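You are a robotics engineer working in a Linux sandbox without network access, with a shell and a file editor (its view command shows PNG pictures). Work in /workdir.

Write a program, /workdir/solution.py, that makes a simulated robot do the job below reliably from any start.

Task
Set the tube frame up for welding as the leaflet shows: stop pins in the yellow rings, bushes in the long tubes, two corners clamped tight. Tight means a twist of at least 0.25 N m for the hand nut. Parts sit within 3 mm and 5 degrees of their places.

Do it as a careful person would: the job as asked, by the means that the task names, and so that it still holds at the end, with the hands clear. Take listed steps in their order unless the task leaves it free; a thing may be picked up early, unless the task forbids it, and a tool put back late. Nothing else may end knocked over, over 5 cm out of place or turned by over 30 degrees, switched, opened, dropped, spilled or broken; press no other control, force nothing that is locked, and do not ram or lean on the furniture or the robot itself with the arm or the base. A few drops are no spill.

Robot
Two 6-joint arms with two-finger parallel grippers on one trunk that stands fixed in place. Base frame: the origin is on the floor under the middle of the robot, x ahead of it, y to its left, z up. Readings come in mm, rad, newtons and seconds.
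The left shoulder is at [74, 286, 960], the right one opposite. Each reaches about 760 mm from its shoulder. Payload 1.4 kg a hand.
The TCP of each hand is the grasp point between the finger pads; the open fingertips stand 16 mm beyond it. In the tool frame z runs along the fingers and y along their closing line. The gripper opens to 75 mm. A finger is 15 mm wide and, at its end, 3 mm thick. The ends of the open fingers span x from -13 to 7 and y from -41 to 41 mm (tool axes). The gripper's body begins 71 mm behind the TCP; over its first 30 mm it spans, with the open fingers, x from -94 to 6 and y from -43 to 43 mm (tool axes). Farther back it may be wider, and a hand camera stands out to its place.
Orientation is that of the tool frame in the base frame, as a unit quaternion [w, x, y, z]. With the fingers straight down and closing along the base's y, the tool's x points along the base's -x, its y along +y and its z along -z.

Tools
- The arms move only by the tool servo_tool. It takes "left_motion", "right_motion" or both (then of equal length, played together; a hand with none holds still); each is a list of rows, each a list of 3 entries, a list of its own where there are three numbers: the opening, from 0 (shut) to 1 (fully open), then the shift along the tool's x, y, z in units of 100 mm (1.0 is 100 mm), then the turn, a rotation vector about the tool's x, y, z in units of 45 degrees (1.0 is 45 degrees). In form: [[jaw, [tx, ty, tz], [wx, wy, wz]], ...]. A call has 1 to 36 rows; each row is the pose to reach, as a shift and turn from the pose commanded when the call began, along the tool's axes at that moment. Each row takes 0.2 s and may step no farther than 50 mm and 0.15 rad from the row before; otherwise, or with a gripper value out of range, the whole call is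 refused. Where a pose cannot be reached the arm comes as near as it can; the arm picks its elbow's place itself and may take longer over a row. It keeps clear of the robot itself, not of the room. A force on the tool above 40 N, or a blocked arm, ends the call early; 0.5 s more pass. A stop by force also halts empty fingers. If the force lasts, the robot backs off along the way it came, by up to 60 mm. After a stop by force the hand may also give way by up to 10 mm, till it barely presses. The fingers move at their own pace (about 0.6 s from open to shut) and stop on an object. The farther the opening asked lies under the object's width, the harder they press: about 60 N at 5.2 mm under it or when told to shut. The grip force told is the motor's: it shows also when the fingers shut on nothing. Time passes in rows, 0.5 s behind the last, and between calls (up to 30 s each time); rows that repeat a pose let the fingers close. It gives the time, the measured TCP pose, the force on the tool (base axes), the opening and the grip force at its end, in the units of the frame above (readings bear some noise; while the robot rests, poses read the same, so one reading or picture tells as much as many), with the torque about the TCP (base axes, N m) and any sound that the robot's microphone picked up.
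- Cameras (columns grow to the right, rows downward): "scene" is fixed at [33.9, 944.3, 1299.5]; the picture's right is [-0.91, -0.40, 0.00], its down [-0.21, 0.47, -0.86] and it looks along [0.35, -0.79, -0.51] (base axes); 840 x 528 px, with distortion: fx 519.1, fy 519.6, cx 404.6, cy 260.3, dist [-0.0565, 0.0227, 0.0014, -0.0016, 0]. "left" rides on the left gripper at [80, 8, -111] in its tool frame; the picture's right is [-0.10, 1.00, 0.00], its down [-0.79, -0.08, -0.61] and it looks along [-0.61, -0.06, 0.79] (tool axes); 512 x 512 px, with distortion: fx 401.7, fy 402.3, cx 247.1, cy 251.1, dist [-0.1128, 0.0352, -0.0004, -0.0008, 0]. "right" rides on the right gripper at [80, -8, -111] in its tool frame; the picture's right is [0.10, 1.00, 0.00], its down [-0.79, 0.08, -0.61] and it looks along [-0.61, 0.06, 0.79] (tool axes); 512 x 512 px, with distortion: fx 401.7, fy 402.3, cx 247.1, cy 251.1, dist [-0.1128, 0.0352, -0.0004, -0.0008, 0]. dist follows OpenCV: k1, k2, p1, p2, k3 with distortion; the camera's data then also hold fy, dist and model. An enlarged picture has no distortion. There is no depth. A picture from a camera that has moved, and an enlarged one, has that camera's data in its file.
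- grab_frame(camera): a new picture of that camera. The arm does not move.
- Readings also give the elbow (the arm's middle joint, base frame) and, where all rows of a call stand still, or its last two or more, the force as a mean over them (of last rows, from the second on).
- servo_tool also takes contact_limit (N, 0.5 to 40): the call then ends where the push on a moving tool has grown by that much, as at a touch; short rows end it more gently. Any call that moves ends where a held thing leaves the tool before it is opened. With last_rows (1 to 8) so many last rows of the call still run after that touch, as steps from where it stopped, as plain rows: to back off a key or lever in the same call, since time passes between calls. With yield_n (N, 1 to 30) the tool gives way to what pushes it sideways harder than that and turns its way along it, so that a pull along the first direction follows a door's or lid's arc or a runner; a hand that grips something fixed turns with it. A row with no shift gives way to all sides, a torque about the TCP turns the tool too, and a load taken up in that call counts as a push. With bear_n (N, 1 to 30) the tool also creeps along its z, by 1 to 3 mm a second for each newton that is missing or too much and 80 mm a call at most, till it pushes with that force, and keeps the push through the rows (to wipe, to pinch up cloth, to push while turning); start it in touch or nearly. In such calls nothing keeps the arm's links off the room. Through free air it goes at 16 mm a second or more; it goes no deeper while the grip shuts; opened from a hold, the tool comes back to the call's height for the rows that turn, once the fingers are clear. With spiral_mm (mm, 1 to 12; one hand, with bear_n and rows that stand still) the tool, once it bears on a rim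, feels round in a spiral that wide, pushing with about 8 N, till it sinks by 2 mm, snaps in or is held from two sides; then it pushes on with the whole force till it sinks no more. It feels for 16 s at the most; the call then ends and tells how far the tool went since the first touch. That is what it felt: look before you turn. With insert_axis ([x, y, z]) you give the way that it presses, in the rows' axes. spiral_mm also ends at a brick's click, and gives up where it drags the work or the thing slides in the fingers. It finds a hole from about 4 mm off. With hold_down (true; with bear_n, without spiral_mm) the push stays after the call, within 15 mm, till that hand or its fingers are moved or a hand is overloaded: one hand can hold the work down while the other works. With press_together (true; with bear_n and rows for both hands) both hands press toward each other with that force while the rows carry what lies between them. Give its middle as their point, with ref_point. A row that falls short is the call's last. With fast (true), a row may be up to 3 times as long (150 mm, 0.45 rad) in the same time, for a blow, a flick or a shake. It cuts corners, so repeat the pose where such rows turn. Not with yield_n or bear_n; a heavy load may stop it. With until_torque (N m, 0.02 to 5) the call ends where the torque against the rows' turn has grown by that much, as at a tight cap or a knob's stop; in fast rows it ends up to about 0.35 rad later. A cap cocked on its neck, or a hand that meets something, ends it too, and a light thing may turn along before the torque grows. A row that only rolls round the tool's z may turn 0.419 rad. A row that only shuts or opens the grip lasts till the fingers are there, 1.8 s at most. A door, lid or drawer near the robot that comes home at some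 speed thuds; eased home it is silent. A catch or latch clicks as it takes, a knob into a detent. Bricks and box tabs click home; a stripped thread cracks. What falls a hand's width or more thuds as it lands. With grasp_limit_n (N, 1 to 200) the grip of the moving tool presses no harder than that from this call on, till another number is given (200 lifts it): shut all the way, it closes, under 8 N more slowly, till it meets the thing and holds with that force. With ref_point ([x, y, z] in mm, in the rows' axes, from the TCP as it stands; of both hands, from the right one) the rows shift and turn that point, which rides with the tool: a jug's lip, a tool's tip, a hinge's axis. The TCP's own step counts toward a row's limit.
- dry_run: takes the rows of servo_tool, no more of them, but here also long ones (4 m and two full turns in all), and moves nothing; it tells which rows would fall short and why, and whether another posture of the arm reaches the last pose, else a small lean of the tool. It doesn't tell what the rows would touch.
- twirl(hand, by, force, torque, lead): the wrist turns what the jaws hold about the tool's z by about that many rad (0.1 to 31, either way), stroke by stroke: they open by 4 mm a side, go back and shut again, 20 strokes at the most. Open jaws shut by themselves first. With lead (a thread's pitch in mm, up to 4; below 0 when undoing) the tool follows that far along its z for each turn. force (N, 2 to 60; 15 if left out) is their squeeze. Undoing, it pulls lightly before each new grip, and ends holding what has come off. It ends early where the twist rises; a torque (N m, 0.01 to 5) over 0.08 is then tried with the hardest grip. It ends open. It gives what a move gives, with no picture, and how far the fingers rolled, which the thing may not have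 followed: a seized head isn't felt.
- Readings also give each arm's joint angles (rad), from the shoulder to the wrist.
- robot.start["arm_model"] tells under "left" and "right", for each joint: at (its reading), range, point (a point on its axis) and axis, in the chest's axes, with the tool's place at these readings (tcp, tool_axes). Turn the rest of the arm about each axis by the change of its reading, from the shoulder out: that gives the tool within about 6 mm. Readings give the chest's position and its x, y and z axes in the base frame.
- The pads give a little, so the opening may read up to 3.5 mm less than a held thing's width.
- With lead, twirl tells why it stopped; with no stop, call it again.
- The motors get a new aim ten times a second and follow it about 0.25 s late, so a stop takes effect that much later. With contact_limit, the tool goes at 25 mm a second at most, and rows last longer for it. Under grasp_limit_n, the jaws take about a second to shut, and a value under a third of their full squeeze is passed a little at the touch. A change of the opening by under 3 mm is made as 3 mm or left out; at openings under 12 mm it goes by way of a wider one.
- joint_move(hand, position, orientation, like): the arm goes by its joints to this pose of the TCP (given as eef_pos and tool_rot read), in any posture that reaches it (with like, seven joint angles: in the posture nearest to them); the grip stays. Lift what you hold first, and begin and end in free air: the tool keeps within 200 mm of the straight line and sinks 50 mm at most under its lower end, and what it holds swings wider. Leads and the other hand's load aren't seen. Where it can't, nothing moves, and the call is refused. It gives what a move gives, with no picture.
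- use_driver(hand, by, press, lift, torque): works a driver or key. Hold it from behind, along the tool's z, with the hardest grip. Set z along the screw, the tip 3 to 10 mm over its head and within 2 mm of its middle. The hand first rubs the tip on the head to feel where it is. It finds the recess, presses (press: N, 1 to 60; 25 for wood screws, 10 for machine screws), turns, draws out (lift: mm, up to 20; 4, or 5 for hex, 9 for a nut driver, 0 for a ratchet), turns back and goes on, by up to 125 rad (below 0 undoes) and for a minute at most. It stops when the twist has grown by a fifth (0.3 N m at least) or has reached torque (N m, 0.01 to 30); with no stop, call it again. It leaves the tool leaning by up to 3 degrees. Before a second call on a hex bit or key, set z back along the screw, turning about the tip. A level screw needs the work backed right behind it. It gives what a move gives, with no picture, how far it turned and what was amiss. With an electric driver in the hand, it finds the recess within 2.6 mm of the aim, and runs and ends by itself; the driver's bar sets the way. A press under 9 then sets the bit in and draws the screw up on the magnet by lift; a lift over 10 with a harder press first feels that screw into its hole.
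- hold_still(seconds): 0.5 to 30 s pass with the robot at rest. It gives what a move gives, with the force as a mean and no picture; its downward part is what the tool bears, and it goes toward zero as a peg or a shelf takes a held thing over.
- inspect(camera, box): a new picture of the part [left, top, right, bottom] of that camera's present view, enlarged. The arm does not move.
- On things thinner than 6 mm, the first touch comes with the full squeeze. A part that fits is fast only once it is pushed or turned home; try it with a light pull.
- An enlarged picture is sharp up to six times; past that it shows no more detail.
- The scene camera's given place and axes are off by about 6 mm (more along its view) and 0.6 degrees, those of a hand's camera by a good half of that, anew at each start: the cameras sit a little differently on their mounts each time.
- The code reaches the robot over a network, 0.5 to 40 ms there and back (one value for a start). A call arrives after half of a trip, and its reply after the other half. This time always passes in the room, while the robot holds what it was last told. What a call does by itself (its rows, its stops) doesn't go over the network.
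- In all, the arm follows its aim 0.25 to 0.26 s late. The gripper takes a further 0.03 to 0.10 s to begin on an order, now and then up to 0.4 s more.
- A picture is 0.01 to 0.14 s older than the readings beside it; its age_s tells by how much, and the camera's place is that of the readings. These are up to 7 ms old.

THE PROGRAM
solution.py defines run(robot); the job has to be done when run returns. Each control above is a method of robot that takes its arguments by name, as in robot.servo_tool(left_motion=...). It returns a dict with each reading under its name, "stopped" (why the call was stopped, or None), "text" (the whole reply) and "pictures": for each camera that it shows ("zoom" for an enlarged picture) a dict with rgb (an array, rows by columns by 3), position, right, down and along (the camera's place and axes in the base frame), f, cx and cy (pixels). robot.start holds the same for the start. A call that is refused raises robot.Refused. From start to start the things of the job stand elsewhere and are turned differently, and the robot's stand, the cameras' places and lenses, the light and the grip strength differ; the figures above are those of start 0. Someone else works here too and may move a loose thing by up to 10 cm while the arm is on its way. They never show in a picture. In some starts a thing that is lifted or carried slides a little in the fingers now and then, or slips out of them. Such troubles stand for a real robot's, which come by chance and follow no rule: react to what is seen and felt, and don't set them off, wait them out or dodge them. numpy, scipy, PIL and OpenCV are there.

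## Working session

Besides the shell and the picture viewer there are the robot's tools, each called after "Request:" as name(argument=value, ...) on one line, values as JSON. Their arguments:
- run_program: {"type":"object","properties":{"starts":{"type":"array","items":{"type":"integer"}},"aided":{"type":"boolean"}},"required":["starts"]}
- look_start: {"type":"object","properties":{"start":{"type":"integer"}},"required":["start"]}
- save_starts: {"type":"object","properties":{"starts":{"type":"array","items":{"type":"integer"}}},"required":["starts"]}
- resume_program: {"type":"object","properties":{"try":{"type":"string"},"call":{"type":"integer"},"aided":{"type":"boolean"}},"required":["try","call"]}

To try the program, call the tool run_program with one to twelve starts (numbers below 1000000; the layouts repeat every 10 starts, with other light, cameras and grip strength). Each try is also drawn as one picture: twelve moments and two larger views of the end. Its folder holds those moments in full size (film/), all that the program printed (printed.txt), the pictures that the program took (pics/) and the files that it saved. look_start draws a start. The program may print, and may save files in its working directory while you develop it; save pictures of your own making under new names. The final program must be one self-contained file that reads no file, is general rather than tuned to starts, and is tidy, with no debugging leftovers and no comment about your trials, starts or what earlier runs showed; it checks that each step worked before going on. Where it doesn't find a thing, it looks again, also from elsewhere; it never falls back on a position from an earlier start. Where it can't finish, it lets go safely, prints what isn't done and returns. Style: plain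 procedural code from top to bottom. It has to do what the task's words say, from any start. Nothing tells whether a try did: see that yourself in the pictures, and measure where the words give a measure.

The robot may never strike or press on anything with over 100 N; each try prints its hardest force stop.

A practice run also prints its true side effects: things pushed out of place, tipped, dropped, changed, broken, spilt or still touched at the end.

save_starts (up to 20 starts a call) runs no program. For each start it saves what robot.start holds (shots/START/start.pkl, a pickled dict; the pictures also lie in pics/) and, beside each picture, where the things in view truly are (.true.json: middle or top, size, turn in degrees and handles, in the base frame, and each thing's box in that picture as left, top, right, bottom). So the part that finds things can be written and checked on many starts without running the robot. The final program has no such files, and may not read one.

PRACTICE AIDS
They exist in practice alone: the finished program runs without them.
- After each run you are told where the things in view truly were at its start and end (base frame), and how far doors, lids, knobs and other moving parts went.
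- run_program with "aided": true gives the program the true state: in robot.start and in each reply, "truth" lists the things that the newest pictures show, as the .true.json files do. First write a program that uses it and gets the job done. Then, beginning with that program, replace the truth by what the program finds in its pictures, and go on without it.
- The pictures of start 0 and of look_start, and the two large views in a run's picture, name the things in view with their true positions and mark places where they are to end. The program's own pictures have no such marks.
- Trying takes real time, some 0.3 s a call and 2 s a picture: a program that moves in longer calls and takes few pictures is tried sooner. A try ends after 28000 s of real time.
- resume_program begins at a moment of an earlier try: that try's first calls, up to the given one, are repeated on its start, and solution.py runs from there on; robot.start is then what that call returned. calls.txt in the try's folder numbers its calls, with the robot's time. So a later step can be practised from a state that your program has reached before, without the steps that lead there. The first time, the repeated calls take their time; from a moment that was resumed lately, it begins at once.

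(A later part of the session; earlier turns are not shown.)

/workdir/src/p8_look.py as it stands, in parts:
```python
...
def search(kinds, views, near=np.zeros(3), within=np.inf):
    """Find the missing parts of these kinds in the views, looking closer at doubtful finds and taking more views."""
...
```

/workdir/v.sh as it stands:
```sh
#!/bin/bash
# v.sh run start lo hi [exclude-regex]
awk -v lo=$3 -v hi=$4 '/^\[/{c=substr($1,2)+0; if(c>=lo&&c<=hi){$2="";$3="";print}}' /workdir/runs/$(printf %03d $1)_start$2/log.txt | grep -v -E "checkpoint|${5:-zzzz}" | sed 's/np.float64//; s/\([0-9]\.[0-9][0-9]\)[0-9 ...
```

```bash
cd /workdir; ./v.sh 36 115 800 960 'sight|settled|trim' 200 | tail -42; python3 - <<'E'
import cv2,glob,numpy as np
ims=[]
for s in range(110,122):
    f=sorted(glob.glob(f'/workdir/runs/036_start{s}/pics/*.png'),key=lambda g:int(g.split('/')[-1].split('_')[0]))[-2]
    im=cv2.resize(cv2.imread(f),(384,384),interpolation=cv2.INTER_AREA);cv2.putText(im,str(s),(4,20),0,.7,(0,255,255),2);ims.append(im)
cv2.imwrite('/tmp/m.png',np.vstack([np.hstack(ims[i:i+4]) for i in (0,4,8)]))
E
ls runs/036_start115/film
```

```text
[819 NUT left 0.85 [-49.94 99.73 65.36] 65.57 0.75
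[823 stroke 38.4 180.88 False [0.14 0.48 0.08] [ 0.17 -0.36 -2.03]
[829 stroke 38.4 179.88 False [-0.15 0.04 0.06] [ 0.23 -0.75 -1.6 ]
[835 stroke 38.4 180.1 False [-0.3 -0.3 0.08] [-0.29 -0.84 -1.5 ]
[840 REPLY | stopped in row 8 (left hand): the torque grew by the amount asked; the commanded pose is now the measured one
[840 stroke 38.4 180.64 True [-0.32 -0.12 -0.05] [ 0.83 -0.65 -0.78]
[841 twist 4 -0.31 [-0.61 0.58 -0.57 0.1 0.09 3.48] [-0.21 -0.09 0.55]
[842 twist 7 -1.43 [-0.84 0.66 -0.73 0.22 0.04 5.13] [ 0.09 -0.02 0.69]
[847 NUT left 0.97 [-49.87 99.79 63.17] 62.93 59.02
[850 NUT left 0.99 [ 49.62 -100.97 71.12] 72.0 59.23
[853 stroke 38.4 107.74 False [0.17 0.34 0.13] [ 0.17 0.79 -1.14]
[857 stroke 38.4 121.18 False [-0.12 0.29 0.08] [-0.1 -1.69 -0. ]
[861 stroke 38.4 120.37 False [0.13 0.25 0.1 ] [-0.08 -1.21 -0.04]
[866 stroke 38.4 120.21 False [-0.13 0.13 0.05] [-0.16 -0.57 -0. ]
[870 stroke 38.4 120.55 False [0.19 0.47 0.08] [-0.15 -1.67 0.65]
[874 stroke 38.4 120.73 False [-0.12 0.33 0.02] [-0.08 -2.16 0.05]
[878 NUT left 0.99 [ 49.73 -100.41 68.43] 68.17 59.42
[881 stroke 38.4 120.09 False [0.1 0.44 0.03] [0.03 0.37 0.73]
[885 stroke 38.2 120.78 False [-0.02 0.38 0.09] [ 0.03 -1.57 1.76]
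[890 stroke 38.4 120.39 False [0.13 0.43 0.13] [-0.14 -0.84 1.37]
[894 stroke 38.2 120.73 False [0. 0.56 0.06] [-0.23 -1.66 2.43]
[898 stroke 38.4 120.84 False [0.01 0.41 0.05] [-0.07 -1.55 1.2 ]
[904 stroke 38.4 120.56 False [-0.15 -0.01 0.05] [ 0.06 -0.86 3.06]
[908 NUT left 1.0 [ 49.92 -100.07 65.78] 65.43 58.92
[911 stroke 38.4 119.1 False [0.2 0.58 0.08] [0.29 0.47 1.15]
[915 stroke 38.2 121.15 False [0.01 0.5 0.11] [-0.29 -2.04 1.92]
[919 stroke 38.2 120.61 False [0.04 0.42 0.09] [-0.11 -1.82 2.07]
[924 stroke 38.4 120.62 False [-0.12 0.23 0.11] [-0.79 -2.01 2.06]
[928 stroke 38.2 120.52 False [0.05 0.35 0.2 ] [-0.04 -1.75 2.89]
[933 REPLY | stopped in row 4 (left hand): the torque grew by the amount asked; the commanded pose is now the measured one
[933 stroke 38.4 121.23 True [ 0.13 -0.06 -0.09] [-0.15 0.56 1.74]
[934 twist 4 -2.3 [ 0.42 -1.39 1.14 -1.31 1.38 2.48] [ 0.34 -0.03 0.4 ]
[935 twist 7 -4.8 [ 0.49 -1.33 1. -1.27 1.7 2.98] [ 0.3 -0.08 0.44]
[936 twist 10 -7.89 [ 0.56 -1.04 0.4 -0.53 1.79 2.88] [0.43 0.07 0.61]
[940 NUT left 0.9 [ 50.38 -98.7 64.79] 63.19 0.9
[954 INSPECT long tube 0.93 [75.07 0.56 12.51] -89.8 0.6 0.2
[954 INSPECT long tube 0.95 [-75.13 -0.1 12.41] 90.08 0.22 0.08
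[954 INSPECT short tube 0.91 [ -0.58 125.49 12.62] 0.13 0.62 0.13
[954 INSPECT short tube 0.85 [ -0.84 -125.06 12.24] -179.56 0.91 0.44
[954 INSPECT bar 0.91 [-49.79 100.67 32.02] 45.95 0.7 0.95
[954 INSPECT bar 0.93 [ 49.98 -100.33 32.24] 44.71 0.41 0.29
[959 memory 326 cpu 90.79 real 2756.87
00_0s.png
01_55s.png
02_100s.png
03_188s.png
04_298s.png
05_414s.png
06_633s.png
07_825s.png
08_1017s.png
09_1255s.png
10_1466s.png
11_1730s.png
```

View /tmp/m.png

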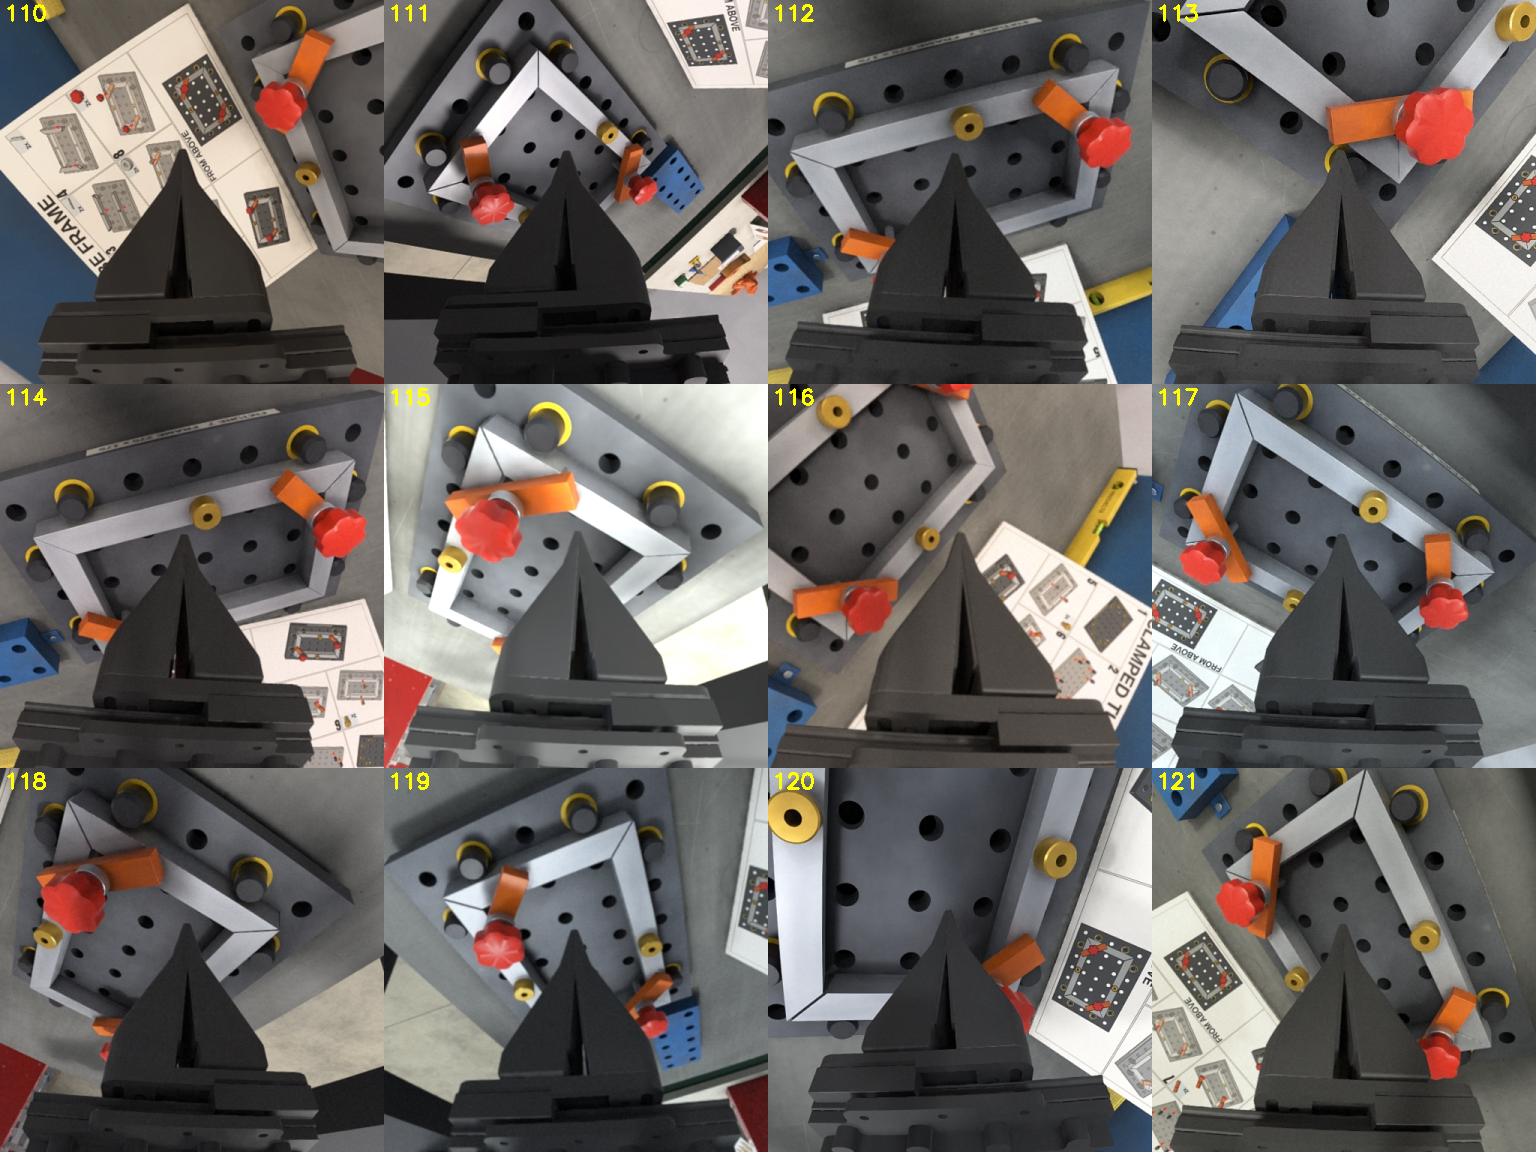

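```bash
cd /workdir; grep -h -E ' twist |NUT' runs/03[46]_start*/log.txt | awk '{ $1="";$2="";$3=""; print }' | grep -A1 -E 'twist' | cut -c1-110 | grep -v '^--' | tr -s ' ' | head -150
```

```text
 twist 4 -1.51 [ 0.49 -1.12 1.15 -1.57 2.56 2.52] [0.05 0. 0.39]
 twist 7 -4.3 [ 0.58 -1.11 1.1 -1.48 2.85 2.62] [ 0.06 -0.05 0.45]
 twist 10 -6.68 [ 0.75 -1.1 1.17 -1.63 3.47 3.11] [ 0.12 -0.06 0.59]
 NUT left 0.9 [ 50.24 -99.33 63.66] 62.97 58.95
 twist 4 -0.6 [-0.41 0.86 -0.86 -0.37 -0.16 4.18] [-0.36 -0.14 0.58]
 twist 7 -1.99 [-0.66 0.61 -0.61 -0.89 -0.45 5.54] [0.25 0.17 0.65]
 NUT left 0.93 [-49.79 99.95 62.79] 63.0 2.07
 twist 4 -0.39 [-0.51 0.17 -0.45 0.11 -0.03 3.68] [-0.23 -0.36 0.51]
 twist 7 -1.07 [-0.76 0.88 -0.57 0.25 -0.07 5.75] [-0.14 -0.15 0.8 ]
 NUT right 0.93 [-49.96 100.1 62.7 ] 63.2 0.83
 twist 4 -0.42 [-0.62 0.1 -0.5 0.11 -0.03 4.02] [0.15 0.04 0.45]
 twist 7 -2.26 [-0.74 0.16 -0.41 0.04 -0.05 5.05] [ 0.14 -0.12 0.71]
 NUT right 0.97 [ 50.06 -100. 63.1 ] 62.72 2.47
 twist 4 -3.04 [ 0.47 1.14 -0.98 1. 1.5 1.57] [0.21 0.03 0.35]
 twist 7 -6.0 [ 0.47 1.13 -0.88 0.88 1.65 1.68] [0.19 0.13 0.35]
 twist 10 -8.85 [ 0.57 1.23 -0.96 1.04 2. 2.1 ] [0.23 0.07 0.71]
 NUT right 0.95 [ 50.09 -99.86 64.35] 63.48 4.03
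 twist 4 -0.38 [-0.33 0.65 -0.69 0.07 -0.07 3.2 ] [-0.4 -0.25 0.37]
 twist 7 -1.74 [-0.53 0.58 -0.84 -0.35 -0.37 4.63] [ 0.03 -0.23 0.75]
 NUT left 0.97 [-49.83 99.9 62.74] 63.05 59.98
 twist 4 -1.46 [ 0.6 -1.29 1.34 -1.6 2.2 2.62] [0.12 0.04 0.45]
 twist 7 -4.35 [ 0.66 -1.09 0.8 -0.86 2.46 2.6 ] [0.07 0.22 0.52]
 twist 10 -6.78 [ 0.73 -1.14 0.84 -0.91 2.89 3.05] [0.2 0.15 0.6 ]
 NUT right 0.95 [ 50.04 -99.92 63.25] 63.25 1.48
 twist 4 -0.28 [-0.33 0.48 -1.27 -0.07 -0.03 3.08] [-0.39 -0.33 0.35]
 twist 7 -0.85 [-0.62 0.37 -1.11 -0.42 -0.2 5.21] [-0.14 -0.1 0.6 ]
 NUT left 0.94 [-49.79 100.1 62.75] 63.11 0.48
 twist 4 -0.9 [ 0.58 -0.22 0.61 -0.72 2.27 3.47] [0.24 0.1 0.59]
 twist 7 -3.53 [ 0.66 -0.88 0.29 -0.41 2.57 3.81] [0.29 0.07 0.71]
 NUT right 0.99 [ 50.23 -99.93 63.11] 62.91 1.93
 twist 4 -2.13 [-0.15 0.61 -0.51 0.21 -0.04 1.6 ] [-0.23 -0.36 0.15]
 twist 7 -4.43 [-0.5 0.84 -0.93 0.52 -0.06 2.3 ] [0.2 0.39 0.14]
 twist 10 -7.54 [-0.48 0.85 -0.89 0.46 0.14 2.3 ] [-0.22 -0.22 0.16]
 NUT left 0.85 [-49.93 99.97 63.2 ] 63.24 58.92
 twist 4 -0.35 [-0.48 0.56 -0.48 -0.06 -0.02 3.73] [-0.5 -0.27 0.57]
 twist 7 -1.8 [-0.65 0.43 -0.33 -0.34 -0.16 5.1 ] [-0.4 -0.19 0.76]
 NUT left 0.94 [-49.84 99.98 63.06] 63.08 1.17
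 twist 4 -0.31 [-0.22 -0.96 0.78 -0.12 -0.1 3.47] [0.02 0.42 0.42]
 twist 7 -0.91 [-0.68 -0.96 0.73 0.1 -0.27 5.71] [0.07 0.23 0.82]
 NUT left 0.79 [-50.08 99.89 63.35] 62.56 14.83
 twist 4 -1.51 [ 0.39 1.13 -1.43 2.07 2.5 3.31] [ 0.1 -0.25 0.74]
 NUT left 1.0 [ 50.52 -99.69 63.51] 63.37 59.54
 twist 4 -0.33 [-0.51 0.18 -0.54 0.02 -0.03 3.35] [-0.31 -0.18 0.38]
 twist 7 -1.32 [-0.72 0.84 -0.76 0.23 -0.08 5.14] [-0.11 0.01 0.62]
 NUT right 0.95 [ 50.13 -99.9 62.47] 62.59 59.43
 twist 4 -0.59 [-0.55 -0.31 -1.17 -0.54 -0.17 3.66] [-0.09 -0.46 0.47]
 twist 7 -1.96 [-0.71 -0.46 -0.94 -0.25 -0.27 5.13] [-0.19 0. 0.7 ]
 NUT right 0.95 [-50.06 100.11 63.08] 63.56 1.51
 twist 4 -0.31 [-0.54 0.7 -0.82 0.23 -0.08 3.39] [ 0.03 -0.02 0.41]
 twist 7 -1.77 [-0.7 0.56 -0.64 0.07 -0.16 4.76] [0.16 0.2 0.53]
 twist 10 -4.02 [-0.73 0.82 -0.89 0.24 -0.11 5.48] [0.17 0.16 0.73]
 NUT left 0.93 [-49.82 100.04 63. ] 62.89 59.56
 twist 4 -1.87 [ 0.47 -1.44 1.27 -1. 2.45 2.79] [ 0.02 -0.15 0.42]
 twist 7 -4.78 [ 0.49 -1.34 1.07 -0.75 2.5 2.86] [-0.02 -0.17 0.47]
 twist 10 -7.49 [ 0.62 -1.24 0.71 -0.22 2.9 3.06] [0.17 0.11 0.57]
 NUT left 0.93 [ 50.57 -98.54 63.53] 63.55 0.51
 twist 4 -2.16 [-0.08 0.86 -0.79 0.2 -0.04 1.56] [-0.24 -0.65 0.08]
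 twist 7 -5.12 [-0.21 0.72 -0.58 0.03 -0.31 1.46] [-0.36 -0.55 0.05]
 twist 10 -7.68 [-0.57 0.97 -1. 0.47 -0.44 1.9 ] [-0.04 0.25 0.08]
 NUT left 0.84 [-49.92 99.81 63.43] 62.94 0.06
 twist 4 -0.36 [-0.58 0.58 -0.36 -0.07 -0.03 3.6 ] [-0.41 -0.08 0.42]
 twist 7 -1.38 [-0.78 0.76 -0.76 0.13 -0.12 5.38] [-0.09 -0.17 0.72]
 NUT left 0.97 [-49.85 100.04 62.87] 63.25 59.97
 twist 4 -1.32 [ 0.51 -1.39 0.33 -0.26 1.46 3.08] [0.15 0.11 0.44]
 twist 7 -3.9 [ 0.55 -1.46 0.4 -0.4 1.64 3.51] [ 0.25 -0.02 0.69]
 NUT right 1.0 [ 50.09 -99.93 63.13] 62.81 58.83
 twist 4 -2.17 [ 0.56 1.09 -1.35 0.93 2.36 2.17] [ 0.32 -0.13 0.5 ]
 twist 7 -4.95 [ 0.61 1.06 -1.16 0.71 2.61 2.5 ] [ 0.17 -0.18 0.43]
 twist 10 -8.21 [ 0.57 0.85 -0.76 0.25 2.44 2.29] [ 0.16 -0.3 0.66]
 NUT left 0.98 [ 50.1 -99.84 63.92] 63.87 3.66
 twist 4 -0.65 [-0.48 0.78 -0.86 -0.21 -0.19 3.76] [-0.36 -0.23 0.56]
 twist 7 -2.78 [-0.61 0.6 -0.71 -0.6 -0.41 4.5 ] [-0.14 -0.08 0.68]
 NUT left 0.93 [-49.98 99.96 63.36] 63.21 0.28
 twist 4 -0.38 [-0.41 0.09 -0.4 0.03 -0.06 3.41] [-0.1 -0.06 0.5 ]
 twist 7 -1.06 [-0.61 0.15 -0.44 -0.04 -0.11 5.52] [-0.03 -0.11 0.75]
 NUT right 0.98 [ 50.37 -100.04 62.71] 62.96 1.92
 twist 4 -0.49 [-0.38 0.09 -1.15 -0.07 0.02 3.53] [ 0.05 -0.61 0.53]
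 twist 7 -1.29 [-0.66 0.29 -1.26 -0.07 -0.07 5.44] [-0.02 0.27 0.65]
 NUT right 0.96 [-50.1 100.13 62.96] 62.81 1.39
 twist 4 -2.88 [ 0.34 1.54 -1.49 1.07 1.54 1.79] [0.25 0.09 0.37]
 twist 7 -5.73 [ 0.34 1.75 -1.93 1.54 1.48 2.21] [0.24 0.11 0.39]
 twist 10 -8.73 [ 0.28 1.32 -0.91 0.75 1.47 2.25] [0.46 0.17 0.52]
 NUT right 0.96 [ 50.44 -99.03 63.75] 63.05 2.9
 twist 4 -0.33 [-0.42 0.44 -0.16 -0.02 -0.1 3.53] [0.12 0.06 0.42]
 twist 7 -1.27 [-0.56 0.73 -0.67 0.27 -0.04 5.44] [0.19 0.14 0.69]
 NUT left 0.99 [-49.79 99.96 62.79] 62.88 59.04
 twist 4 -1.4 [ 0.54 -1.5 1.33 -1.22 2.24 2.8 ] [0.06 0.16 0.49]
 twist 7 -4.29 [ 0.58 -1.46 1.26 -1.18 2.38 2.86] [0.17 0.12 0.52]
 twist 10 -6.92 [ 0.7 -1.34 0.79 -0.45 2.86 3.07] [0.16 0.18 0.6 ]
 NUT right 0.96 [ 50.06 -100.01 63.36] 63.19 1.83
 twist 4 -0.38 [-0.28 0.57 -0.76 -0.1 -0.13 3.4 ] [-0.3 -0.27 0.44]
 twist 7 -1.44 [-0.45 0.56 -0.78 -0.25 -0.27 5.16] [0.2 0.22 0.61]
 NUT left 0.89 [-49.93 100.02 63.44] 63.62 0.55
 twist 4 -0.56 [ 0.54 -1.39 1.39 -1.39 2.54 3.7 ] [0.25 0.4 0.77]
 NUT right 1.0 [ 49.87 -99.67 63.14] 62.66 16.91
 twist 4 -0.39 [-0.32 0.88 -1.18 0.51 -0.02 3.44] [-0.33 -0.39 0.59]
 twist 7 -1.39 [-0.53 0.76 -0.9 0.29 -0.1 5.21] [-0.03 -0.03 0.77]
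 NUT left 0.93 [-49.81 99.94 62.75] 62.96 1.11
 twist 4 -0.31 [-0.61 0.58 -0.57 0.1 0.09 3.48] [-0.21 -0.09 0.55]
 twist 7 -1.43 [-0.84 0.66 -0.73 0.22 0.04 5.13] [ 0.09 -0.02 0.69]
 NUT left 0.97 [-49.87 99.79 63.17] 62.93 59.02
 twist 4 -2.3 [ 0.42 -1.39 1.14 -1.31 1.38 2.48] [ 0.34 -0.03 0.4 ]
 twist 7 -4.8 [ 0.49 -1.33 1. -1.27 1.7 2.98] [ 0.3 -0.08 0.44]
 twist 10 -7.89 [ 0.56 -1.04 0.4 -0.53 1.79 2.88] [0.43 0.07 0.61]
 NUT left 0.9 [ 50.38 -98.7 64.79] 63.19 0.9
 twist 4 -0.29 [-0.53 -0.76 0.33 0.27 -0.12 3.43] [-0.34 0.55 0.56]
 twist 7 -0.69 [-0.75 -1.02 0.78 0.35 -0.3 5.8 ] [-0.24 0.27 0.84]
 NUT left 0.84 [-49.85 99.87 63.17] 63.29 0.11
 twist 4 -0.71 [ 0.65 -1.24 1.21 -1.02 3.42 3.2 ] [0.42 0. 0.79]
 NUT left 0.85 [ 50.83 -98.28 63.57] 63.3 1.58
 twist 4 -0.35 [-0.41 0.13 -0.72 -0.11 0.09 3.58] [ 0.05 -0.54 0.47]
 twist 7 -1.84 [-0.65 0.65 -0.59 -0.26 0.01 4.84] [-0.18 -0.41 0.69]
 NUT right 0.89 [-50.03 100.14 62.74] 62.85 59.81
 twist 4 -0.48 [-0.38 0.17 -0.12 -0.05 -0.06 3.75] [-0.13 -0.26 0.54]
 twist 7 -2.19 [-0.55 0.35 -0.22 -0. -0.15 4.88] [0.18 0.06 0.64]
 NUT right 0.96 [ 50.14 -99.97 62.89] 62.76 1.02
 twist 4 -1.88 [ 0.63 -1.1 0.93 -0.88 2.25 2.23] [0.3 0.07 0.55]
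 twist 7 -4.3 [ 0.72 -1.12 1.06 -1.09 2.68 2.74] [ 0.27 -0.12 0.68]
 NUT left 0.94 [ 50.38 -98.61 63.27] 63.75 59.01
 twist 4 -0.39 [-0.41 0.05 -0.93 -0.07 -0.12 3.82] [-0.31 -0.21 0.59]
 twist 7 -1.68 [-0.6 0.18 -1.03 -0.13 -0.19 5.34] [ 0. -0.09 0.73]
 NUT left 0.93 [-49.69 100.05 62.7 ] 62.81 0.95
 twist 4 -0.4 [-0.44 0.83 -0.8 0.29 -0.1 3.52] [-0.46 -0.16 0.5 ]
 twist 7 -1.71 [-0.65 0.95 -1.04 0.45 -0.33 4.99] [0.21 0.17 0.58]
 twist 10 -4.18 [-0.7 0.77 -0.75 0.12 -0.51 5.48] [0.09 0.17 0.66]
 NUT left 0.95 [-49.8 100. 62.84] 62.88 0.72
 twist 4 -0.44 [ 0.57 0.96 -1.36 1.78 2.02 3.93] [ 0.32 -0.06 0.71]
 NUT right 0.91 [ 50.34 -100.05 62.97] 62.63 16.17
 twist 4 -2.01 [ 0.49 1.36 -1.42 1.04 2.02 2.63] [ 0.19 -0.19 0.43]
 twist 7 -4.98 [ 0.43 1.5 -1.68 1.3 1.94 2.79] [0.13 0.1 0.34]
 twist 10 -8.4 [ 0.37 1.24 -1.05 0.33 1.95 2.13] [ 0.11 -0.12 0.28]
 NUT left 0.95 [ 50.23 -99.82 63.92] 63.63 7.75
 twist 4 -1.05 [ 0.78 -0.98 0.61 -0.79 3.26 2.74] [0.26 0.32 0.62]
 NUT left 0.88 [ 49.44 -100.77 63.86] 63.91 1.3
 twist 4 -0.53 [-0.4 0.97 -0.69 -0.06 -0.14 4.39] [-0.32 -0.09 0.53]
 twist 7 -1.83 [-0.56 1.15 -0.96 0.1 -0.23 5.93] [0.17 0.18 0.66]
 NUT left 0.96 [-49.82 100.09 62.81] 62.81 1.06
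 twist 4 -0.44 [-0.49 0.14 -0.61 0.11 -0.01 3.53] [-0.12 -0.15 0.49]
 twist 7 -1.34 [-0.76 0.09 -0.35 -0.2 -0.16 5.36] [0.06 0.07 0.74]
 NUT right 0.95 [ 50.24 -100.07 62.74] 62.75 3.28
 twist 4 -0.48 [-0.38 0.1 -0.96 0.1 -0. 3.73] [-0.12 -0.39 0.57]
 twist 7 -1.73 [-0.63 0.03 -0.77 -0.07 -0.12 5.23] [-0.15 -0.02 0.69]
 NUT right 0.96 [-49.97 100.21 62.89] 63.01 0.8
```

```bash
cd /workdir; cat > t205.py <<'E'
import re,glob,numpy as np
free={0:[],1:[]};
for f in sorted(glob.glob('/workdir/runs/03[46]_start*/log.txt')):
    far=0;rows=[]
    for l in open(f):
        m=re.search(r'NUT (\w+) \S+ \[\s*(\S+)\s+(\S+)\s+(\S+)',l)
        if m: x=float(m.group(2));hand=m.group(1);key=(hand,x>0)
        m=re.search(r'stroke \S+ \S+ (\w+) \[([^\]]*)\]',l)
        if m and m.group(1)=='False': rows.append((key,float(m.group(2).split()[2])))
    for k in sorted(set(r[0] for r in rows)):
        v=np.array([r[1] for r in rows if r[0]==k]);print(f[14:26],k,len(v),'mean %.2f max %.2f last %.2f'%(v.mean(),v.max(),v[-1]))
E
python3 t205.py; cat src/p7*.py | sed -n 1,135p
```

```text
034_start100 ('left', False) 11 mean 0.04 max 0.08 last 0.05
034_start100 ('left', True) 17 mean 0.05 max 0.10 last 0.10
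034_start101 ('right', False) 11 mean 0.05 max 0.09 last 0.04
034_start101 ('right', True) 11 mean 0.05 max 0.09 last 0.04
034_start102 ('left', False) 11 mean 0.05 max 0.10 last 0.07
034_start102 ('right', True) 23 mean 0.06 max 0.13 last 0.02
034_start103 ('left', False) 11 mean 0.07 max 0.13 last 0.13
034_start103 ('right', True) 17 mean 0.07 max 0.14 last 0.09
034_start104 ('left', False) 11 mean 0.06 max 0.10 last 0.02
034_start104 ('right', True) 30 mean 0.08 max 0.27 last 0.27
034_start106 ('left', False) 11 mean 0.05 max 0.14 last 0.01
034_start106 ('left', True) 17 mean 0.06 max 0.13 last 0.02
034_start107 ('right', False) 11 mean 0.06 max 0.11 last 0.11
034_start107 ('right', True) 11 mean 0.06 max 0.14 last 0.05
034_start108 ('left', False) 11 mean 0.05 max 0.11 last 0.11
034_start108 ('left', True) 17 mean 0.06 max 0.10 last 0.03
034_start109 ('left', False) 11 mean 0.07 max 0.11 last 0.07
034_start109 ('right', True) 29 mean 0.08 max 0.30 last 0.30
036_start110 ('left', False) 11 mean 0.06 max 0.09 last 0.09
036_start110 ('left', True) 17 mean 0.05 max 0.09 last 0.02
036_start111 ('right', False) 11 mean 0.06 max 0.11 last 0.11
036_start111 ('right', True) 11 mean 0.04 max 0.10 last 0.01
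036_start112 ('left', False) 11 mean 0.06 max 0.11 last 0.11
036_start112 ('right', True) 23 mean 0.05 max 0.13 last 0.01
036_start113 ('left', False) 11 mean 0.05 max 0.08 last 0.01
036_start113 ('right', True) 17 mean 0.07 max 0.11 last 0.06
036_start114 ('left', False) 11 mean 0.05 max 0.09 last 0.07
036_start114 ('right', True) 31 mean 0.12 max 1.30 last 1.30
036_start115 ('left', False) 11 mean 0.06 max 0.08 last 0.08
036_start115 ('left', True) 17 mean 0.09 max 0.20 last 0.20
036_start116 ('left', False) 11 mean 0.05 max 0.08 last 0.02
036_start116 ('left', True) 18 mean 0.07 max 0.57 last 0.57
036_start117 ('right', False) 11 mean 0.06 max 0.09 last 0.09
036_start117 ('right', True) 11 mean 0.05 max 0.10 last 0.07
036_start118 ('left', False) 11 mean 0.05 max 0.08 last 0.04
036_start118 ('left', True) 17 mean 0.06 max 0.14 last 0.09
036_start119 ('left', False) 11 mean 0.03 max 0.09 last 0.04
036_start119 ('right', True) 29 mean 0.08 max 0.30 last 0.30
036_start120 ('left', False) 11 mean 0.06 max 0.10 last 0.10
036_start120 ('left', True) 17 mean 0.06 max 0.13 last 0.01
036_start121 ('right', False) 11 mean 0.05 max 0.12 last 0.04
036_start121 ('right', True) 11 mean 0.05 max 0.09 last 0.06


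# ---------------------------------------------------------------- moving the arms

def note(reply):
    """Keep the readings, with those of the joints and of the tool merged into one set of joint angles."""
    for hand in SIDE:
        q = np.array(reply[hand + '_joint angles'])[[0, 1, 3, 4, 5, 6]]
        if hand == 'left':
            q = q * [-1, 1, 1, 1, -1, -1] + [0, 0, 0, 0, np.pi, 0]
        tool = shift(reply[hand + '_eef_pos'])
        tool[:3, :3] = Rotation.from_quat(np.roll(reply[hand + '_tool_rot'], -1)).as_matrix()
        noise = np.array([0.2, 0.2, 0.2, 0.001, 0.001, 0.001]) / 0.0007
        miss, effect = step_of(inverse(shoulder(hand) @ chain(q)[-1]) @ tool) / noise, slopes(q) / noise[:, None]
        STATE[hand].update(read=q + np.linalg.solve(effect.T @ effect + np.eye(6), effect.T @ miss),
                           width=reply[hand + '_width'], torque=np.array(reply[hand + '_ft_torque']))


def drive(hand):
    return np.tanh((STATE[hand]['command'] - STATE[hand]['read']) / 0.003)


def tool_now(hand):
    return true_tool(hand, STATE[hand]['read'], drive(hand))


def jump(hand, q):
    """Go to q by the joints. After a stop this also makes the arm's command known again."""
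    q = within_range(q)
    T = shoulder(hand) @ chain(q)[-1]
    note(STATE['robot'].joint_move(hand=hand, position=T[:3, 3].tolist(),
                                   orientation=np.roll(Rotation.from_matrix(T[:3, :3]).as_quat(), 1).tolist()))
    STATE[hand].update(command=q, lost=False)


def play(hand, commands, **limits):
    """Send one row for each set of joint angles. A stop is an error unless limits asked for one."""
    arm, commands = STATE[hand], within_range(commands)
    steps = step_of(inverse(chain(arm['command'])[-1]) @ chain(commands)[-1])
    rows = [[arm['jaw'] / 75, (step[:3] / 100).tolist(), (step[3:] / (45 * DEG)).tolist()] for step in steps]
    reply = STATE['robot'].servo_tool(**{hand + '_motion': rows}, **limits)
    note(reply)
    log_move(hand, commands, reply)  # DBG
    arm['command'] = commands[-1]
    if reply['stopped']:
        arm.update(command=arm['read'], lost=True)
        if not limits:
            raise RuntimeError(f"the {hand} arm stopped: {reply['stopped']}")
    return reply['stopped']


def set_jaw(hand, opening):
    STATE[hand]['jaw'] = min(opening, 75)
    play(hand, np.array([STATE[hand]['command']] * 2))


def steer(hand, path, pace=1.0, **limits):
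    """Make the motors follow the path, starting and ending gently. The command leads each of them by what it
    lately lagged in that direction. Gives the way in which each joint moved last."""
    arm = STATE[hand]
    last, way, commands = arm['read'], np.zeros(6), [arm['command']]
    for q in path:
        moved = abs(q - last) > 0.25 * DEG
        way, last = np.where(moved, np.sign(q - last), way), np.where(moved, q, last)
        commands.append(q + np.select([way > 0, way < 0], arm['leads'], arm['command'] - arm['read']))
    commands = within_range(commands)
    tools = chain(commands)[-1]
    steps = step_of(inverse(tools[:-1]) @ tools[1:])
    efforts = np.max([length(steps[:, :3]) / 44, length(steps[:, 3:]) / 0.135,
                      abs(np.diff(commands, axis=0)).max(1) / 0.16], 0)
    ends = np.r_[0, np.cumsum(efforts / pace + 1e-9)]
    pieces = int(ends[-1] / min(30, 19 / pace)) + 1
    count = int(ends[-1] / pieces) + 4
    speeds = np.minimum(1, np.minimum(np.arange(1, count + 1) / 2, np.arange(count, 0, -1) / 4))
    for piece in range(pieces):
        at = (piece + np.cumsum(speeds) / speeds.sum()) * ends[-1] / pieces
        if play(hand, np.stack([np.interp(at, ends, column) for column in commands.T], 1), **limits):
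            break
    return way


def settle(hand):
    """Wait while the arm lags more than it should and still moves, as it does after it was stretched far."""
    arm = STATE[hand]
    for _ in range(3):
        before, lag = arm['read'], arm['command'] - arm['read']
        if abs(lag - lag.clip(arm['leads'][1], arm['leads'][0])).max() < 0.5 * DEG:
            return
        play(hand, arm['command'][None])
        say('  settled', (lag - lag.clip(arm['leads'][1], arm['leads'][0])) / DEG, (arm['read'] - before) / DEG)  # DBG
        if abs(arm['read'] - before).max() < 0.15 * DEG:
            return


def learn_leads(hand, way, share, spill):
    """After a move through free air, take up a share of the lag that was not foreseen; spill is the share that
    goes to the other direction, as after a change of place or load."""
    arm = STATE[hand]
    settle(hand)
    news = np.select([way > 0, way < 0], arm['command'] - arm['read'] - arm['leads']).clip(-2 * DEG, 2 * DEG)
    arm['leads'] = arm['leads'] + news * np.where([way > 0, way < 0], share, spill)
    half = np.clip((arm['leads'][0] - arm['leads'][1]) / 2, 0.5 * FRICTION_LAG, 1.5 * FRICTION_LAG)
    arm['leads'] = np.where([way < 0, way > 0], arm['leads'][::-1] + [2 * half, -2 * half], arm['leads'])


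def line(start, end):
    step = step_of(inverse(start) @ end)
    return start @ pose_of(np.linspace(0, 1, int(length(step * [1, 1, 1, 100, 100, 100])) + 3)[1:, None] * step)


def glide(hand, stations, pace=0.25, point=10 * Z, **limits):
    """Move straight through the stations. A joint with next to no way to go would stick, so it is left where it
    is. The others make up for it, and for any that is at its end, at the given point of the tool."""
    arm, stations = STATE[hand], [tool_now(hand), *stations]
    poses = np.concatenate([line(start, end) for start, end in zip(stations, stations[1:])])
    path = joints_for(hand, poses, drive(hand))
    moving = abs(path - arm['read']).max(0) > 0.7 * DEG
    if not moving.any():
        return np.zeros(6)
    way = np.where(moving, np.sign(path[-1] - arm['read']), drive(hand))
    wanted, weights = np.where(moving, path, arm['read']), np.array([1, 1, 1, 30, 30, 30])
    path = np.where(moving, within_range(wanted), wanted)
    for q, pose, free in zip(path, poses, moving & (path == wanted)):
        for _ in range(1 if (free == moving).all() else 3):
            miss = step_of(inverse(true_tool(hand, q, way) @ shift(point)) @ pose @ shift(point)) * weights
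            effect = slopes(q)
            effect[:3] += np.cross(effect[3:].T, point).T
            effect *= weights[:, None] * free
            q += np.linalg.solve(effect.T @ effect + 400 * np.eye(6), effect.T @ miss)
    return steer(hand, path, pace, **limits)


def levers(hand, q, point):
    """How the point of the tool moves with each joint, per rad."""
    effect = slopes(q)
```

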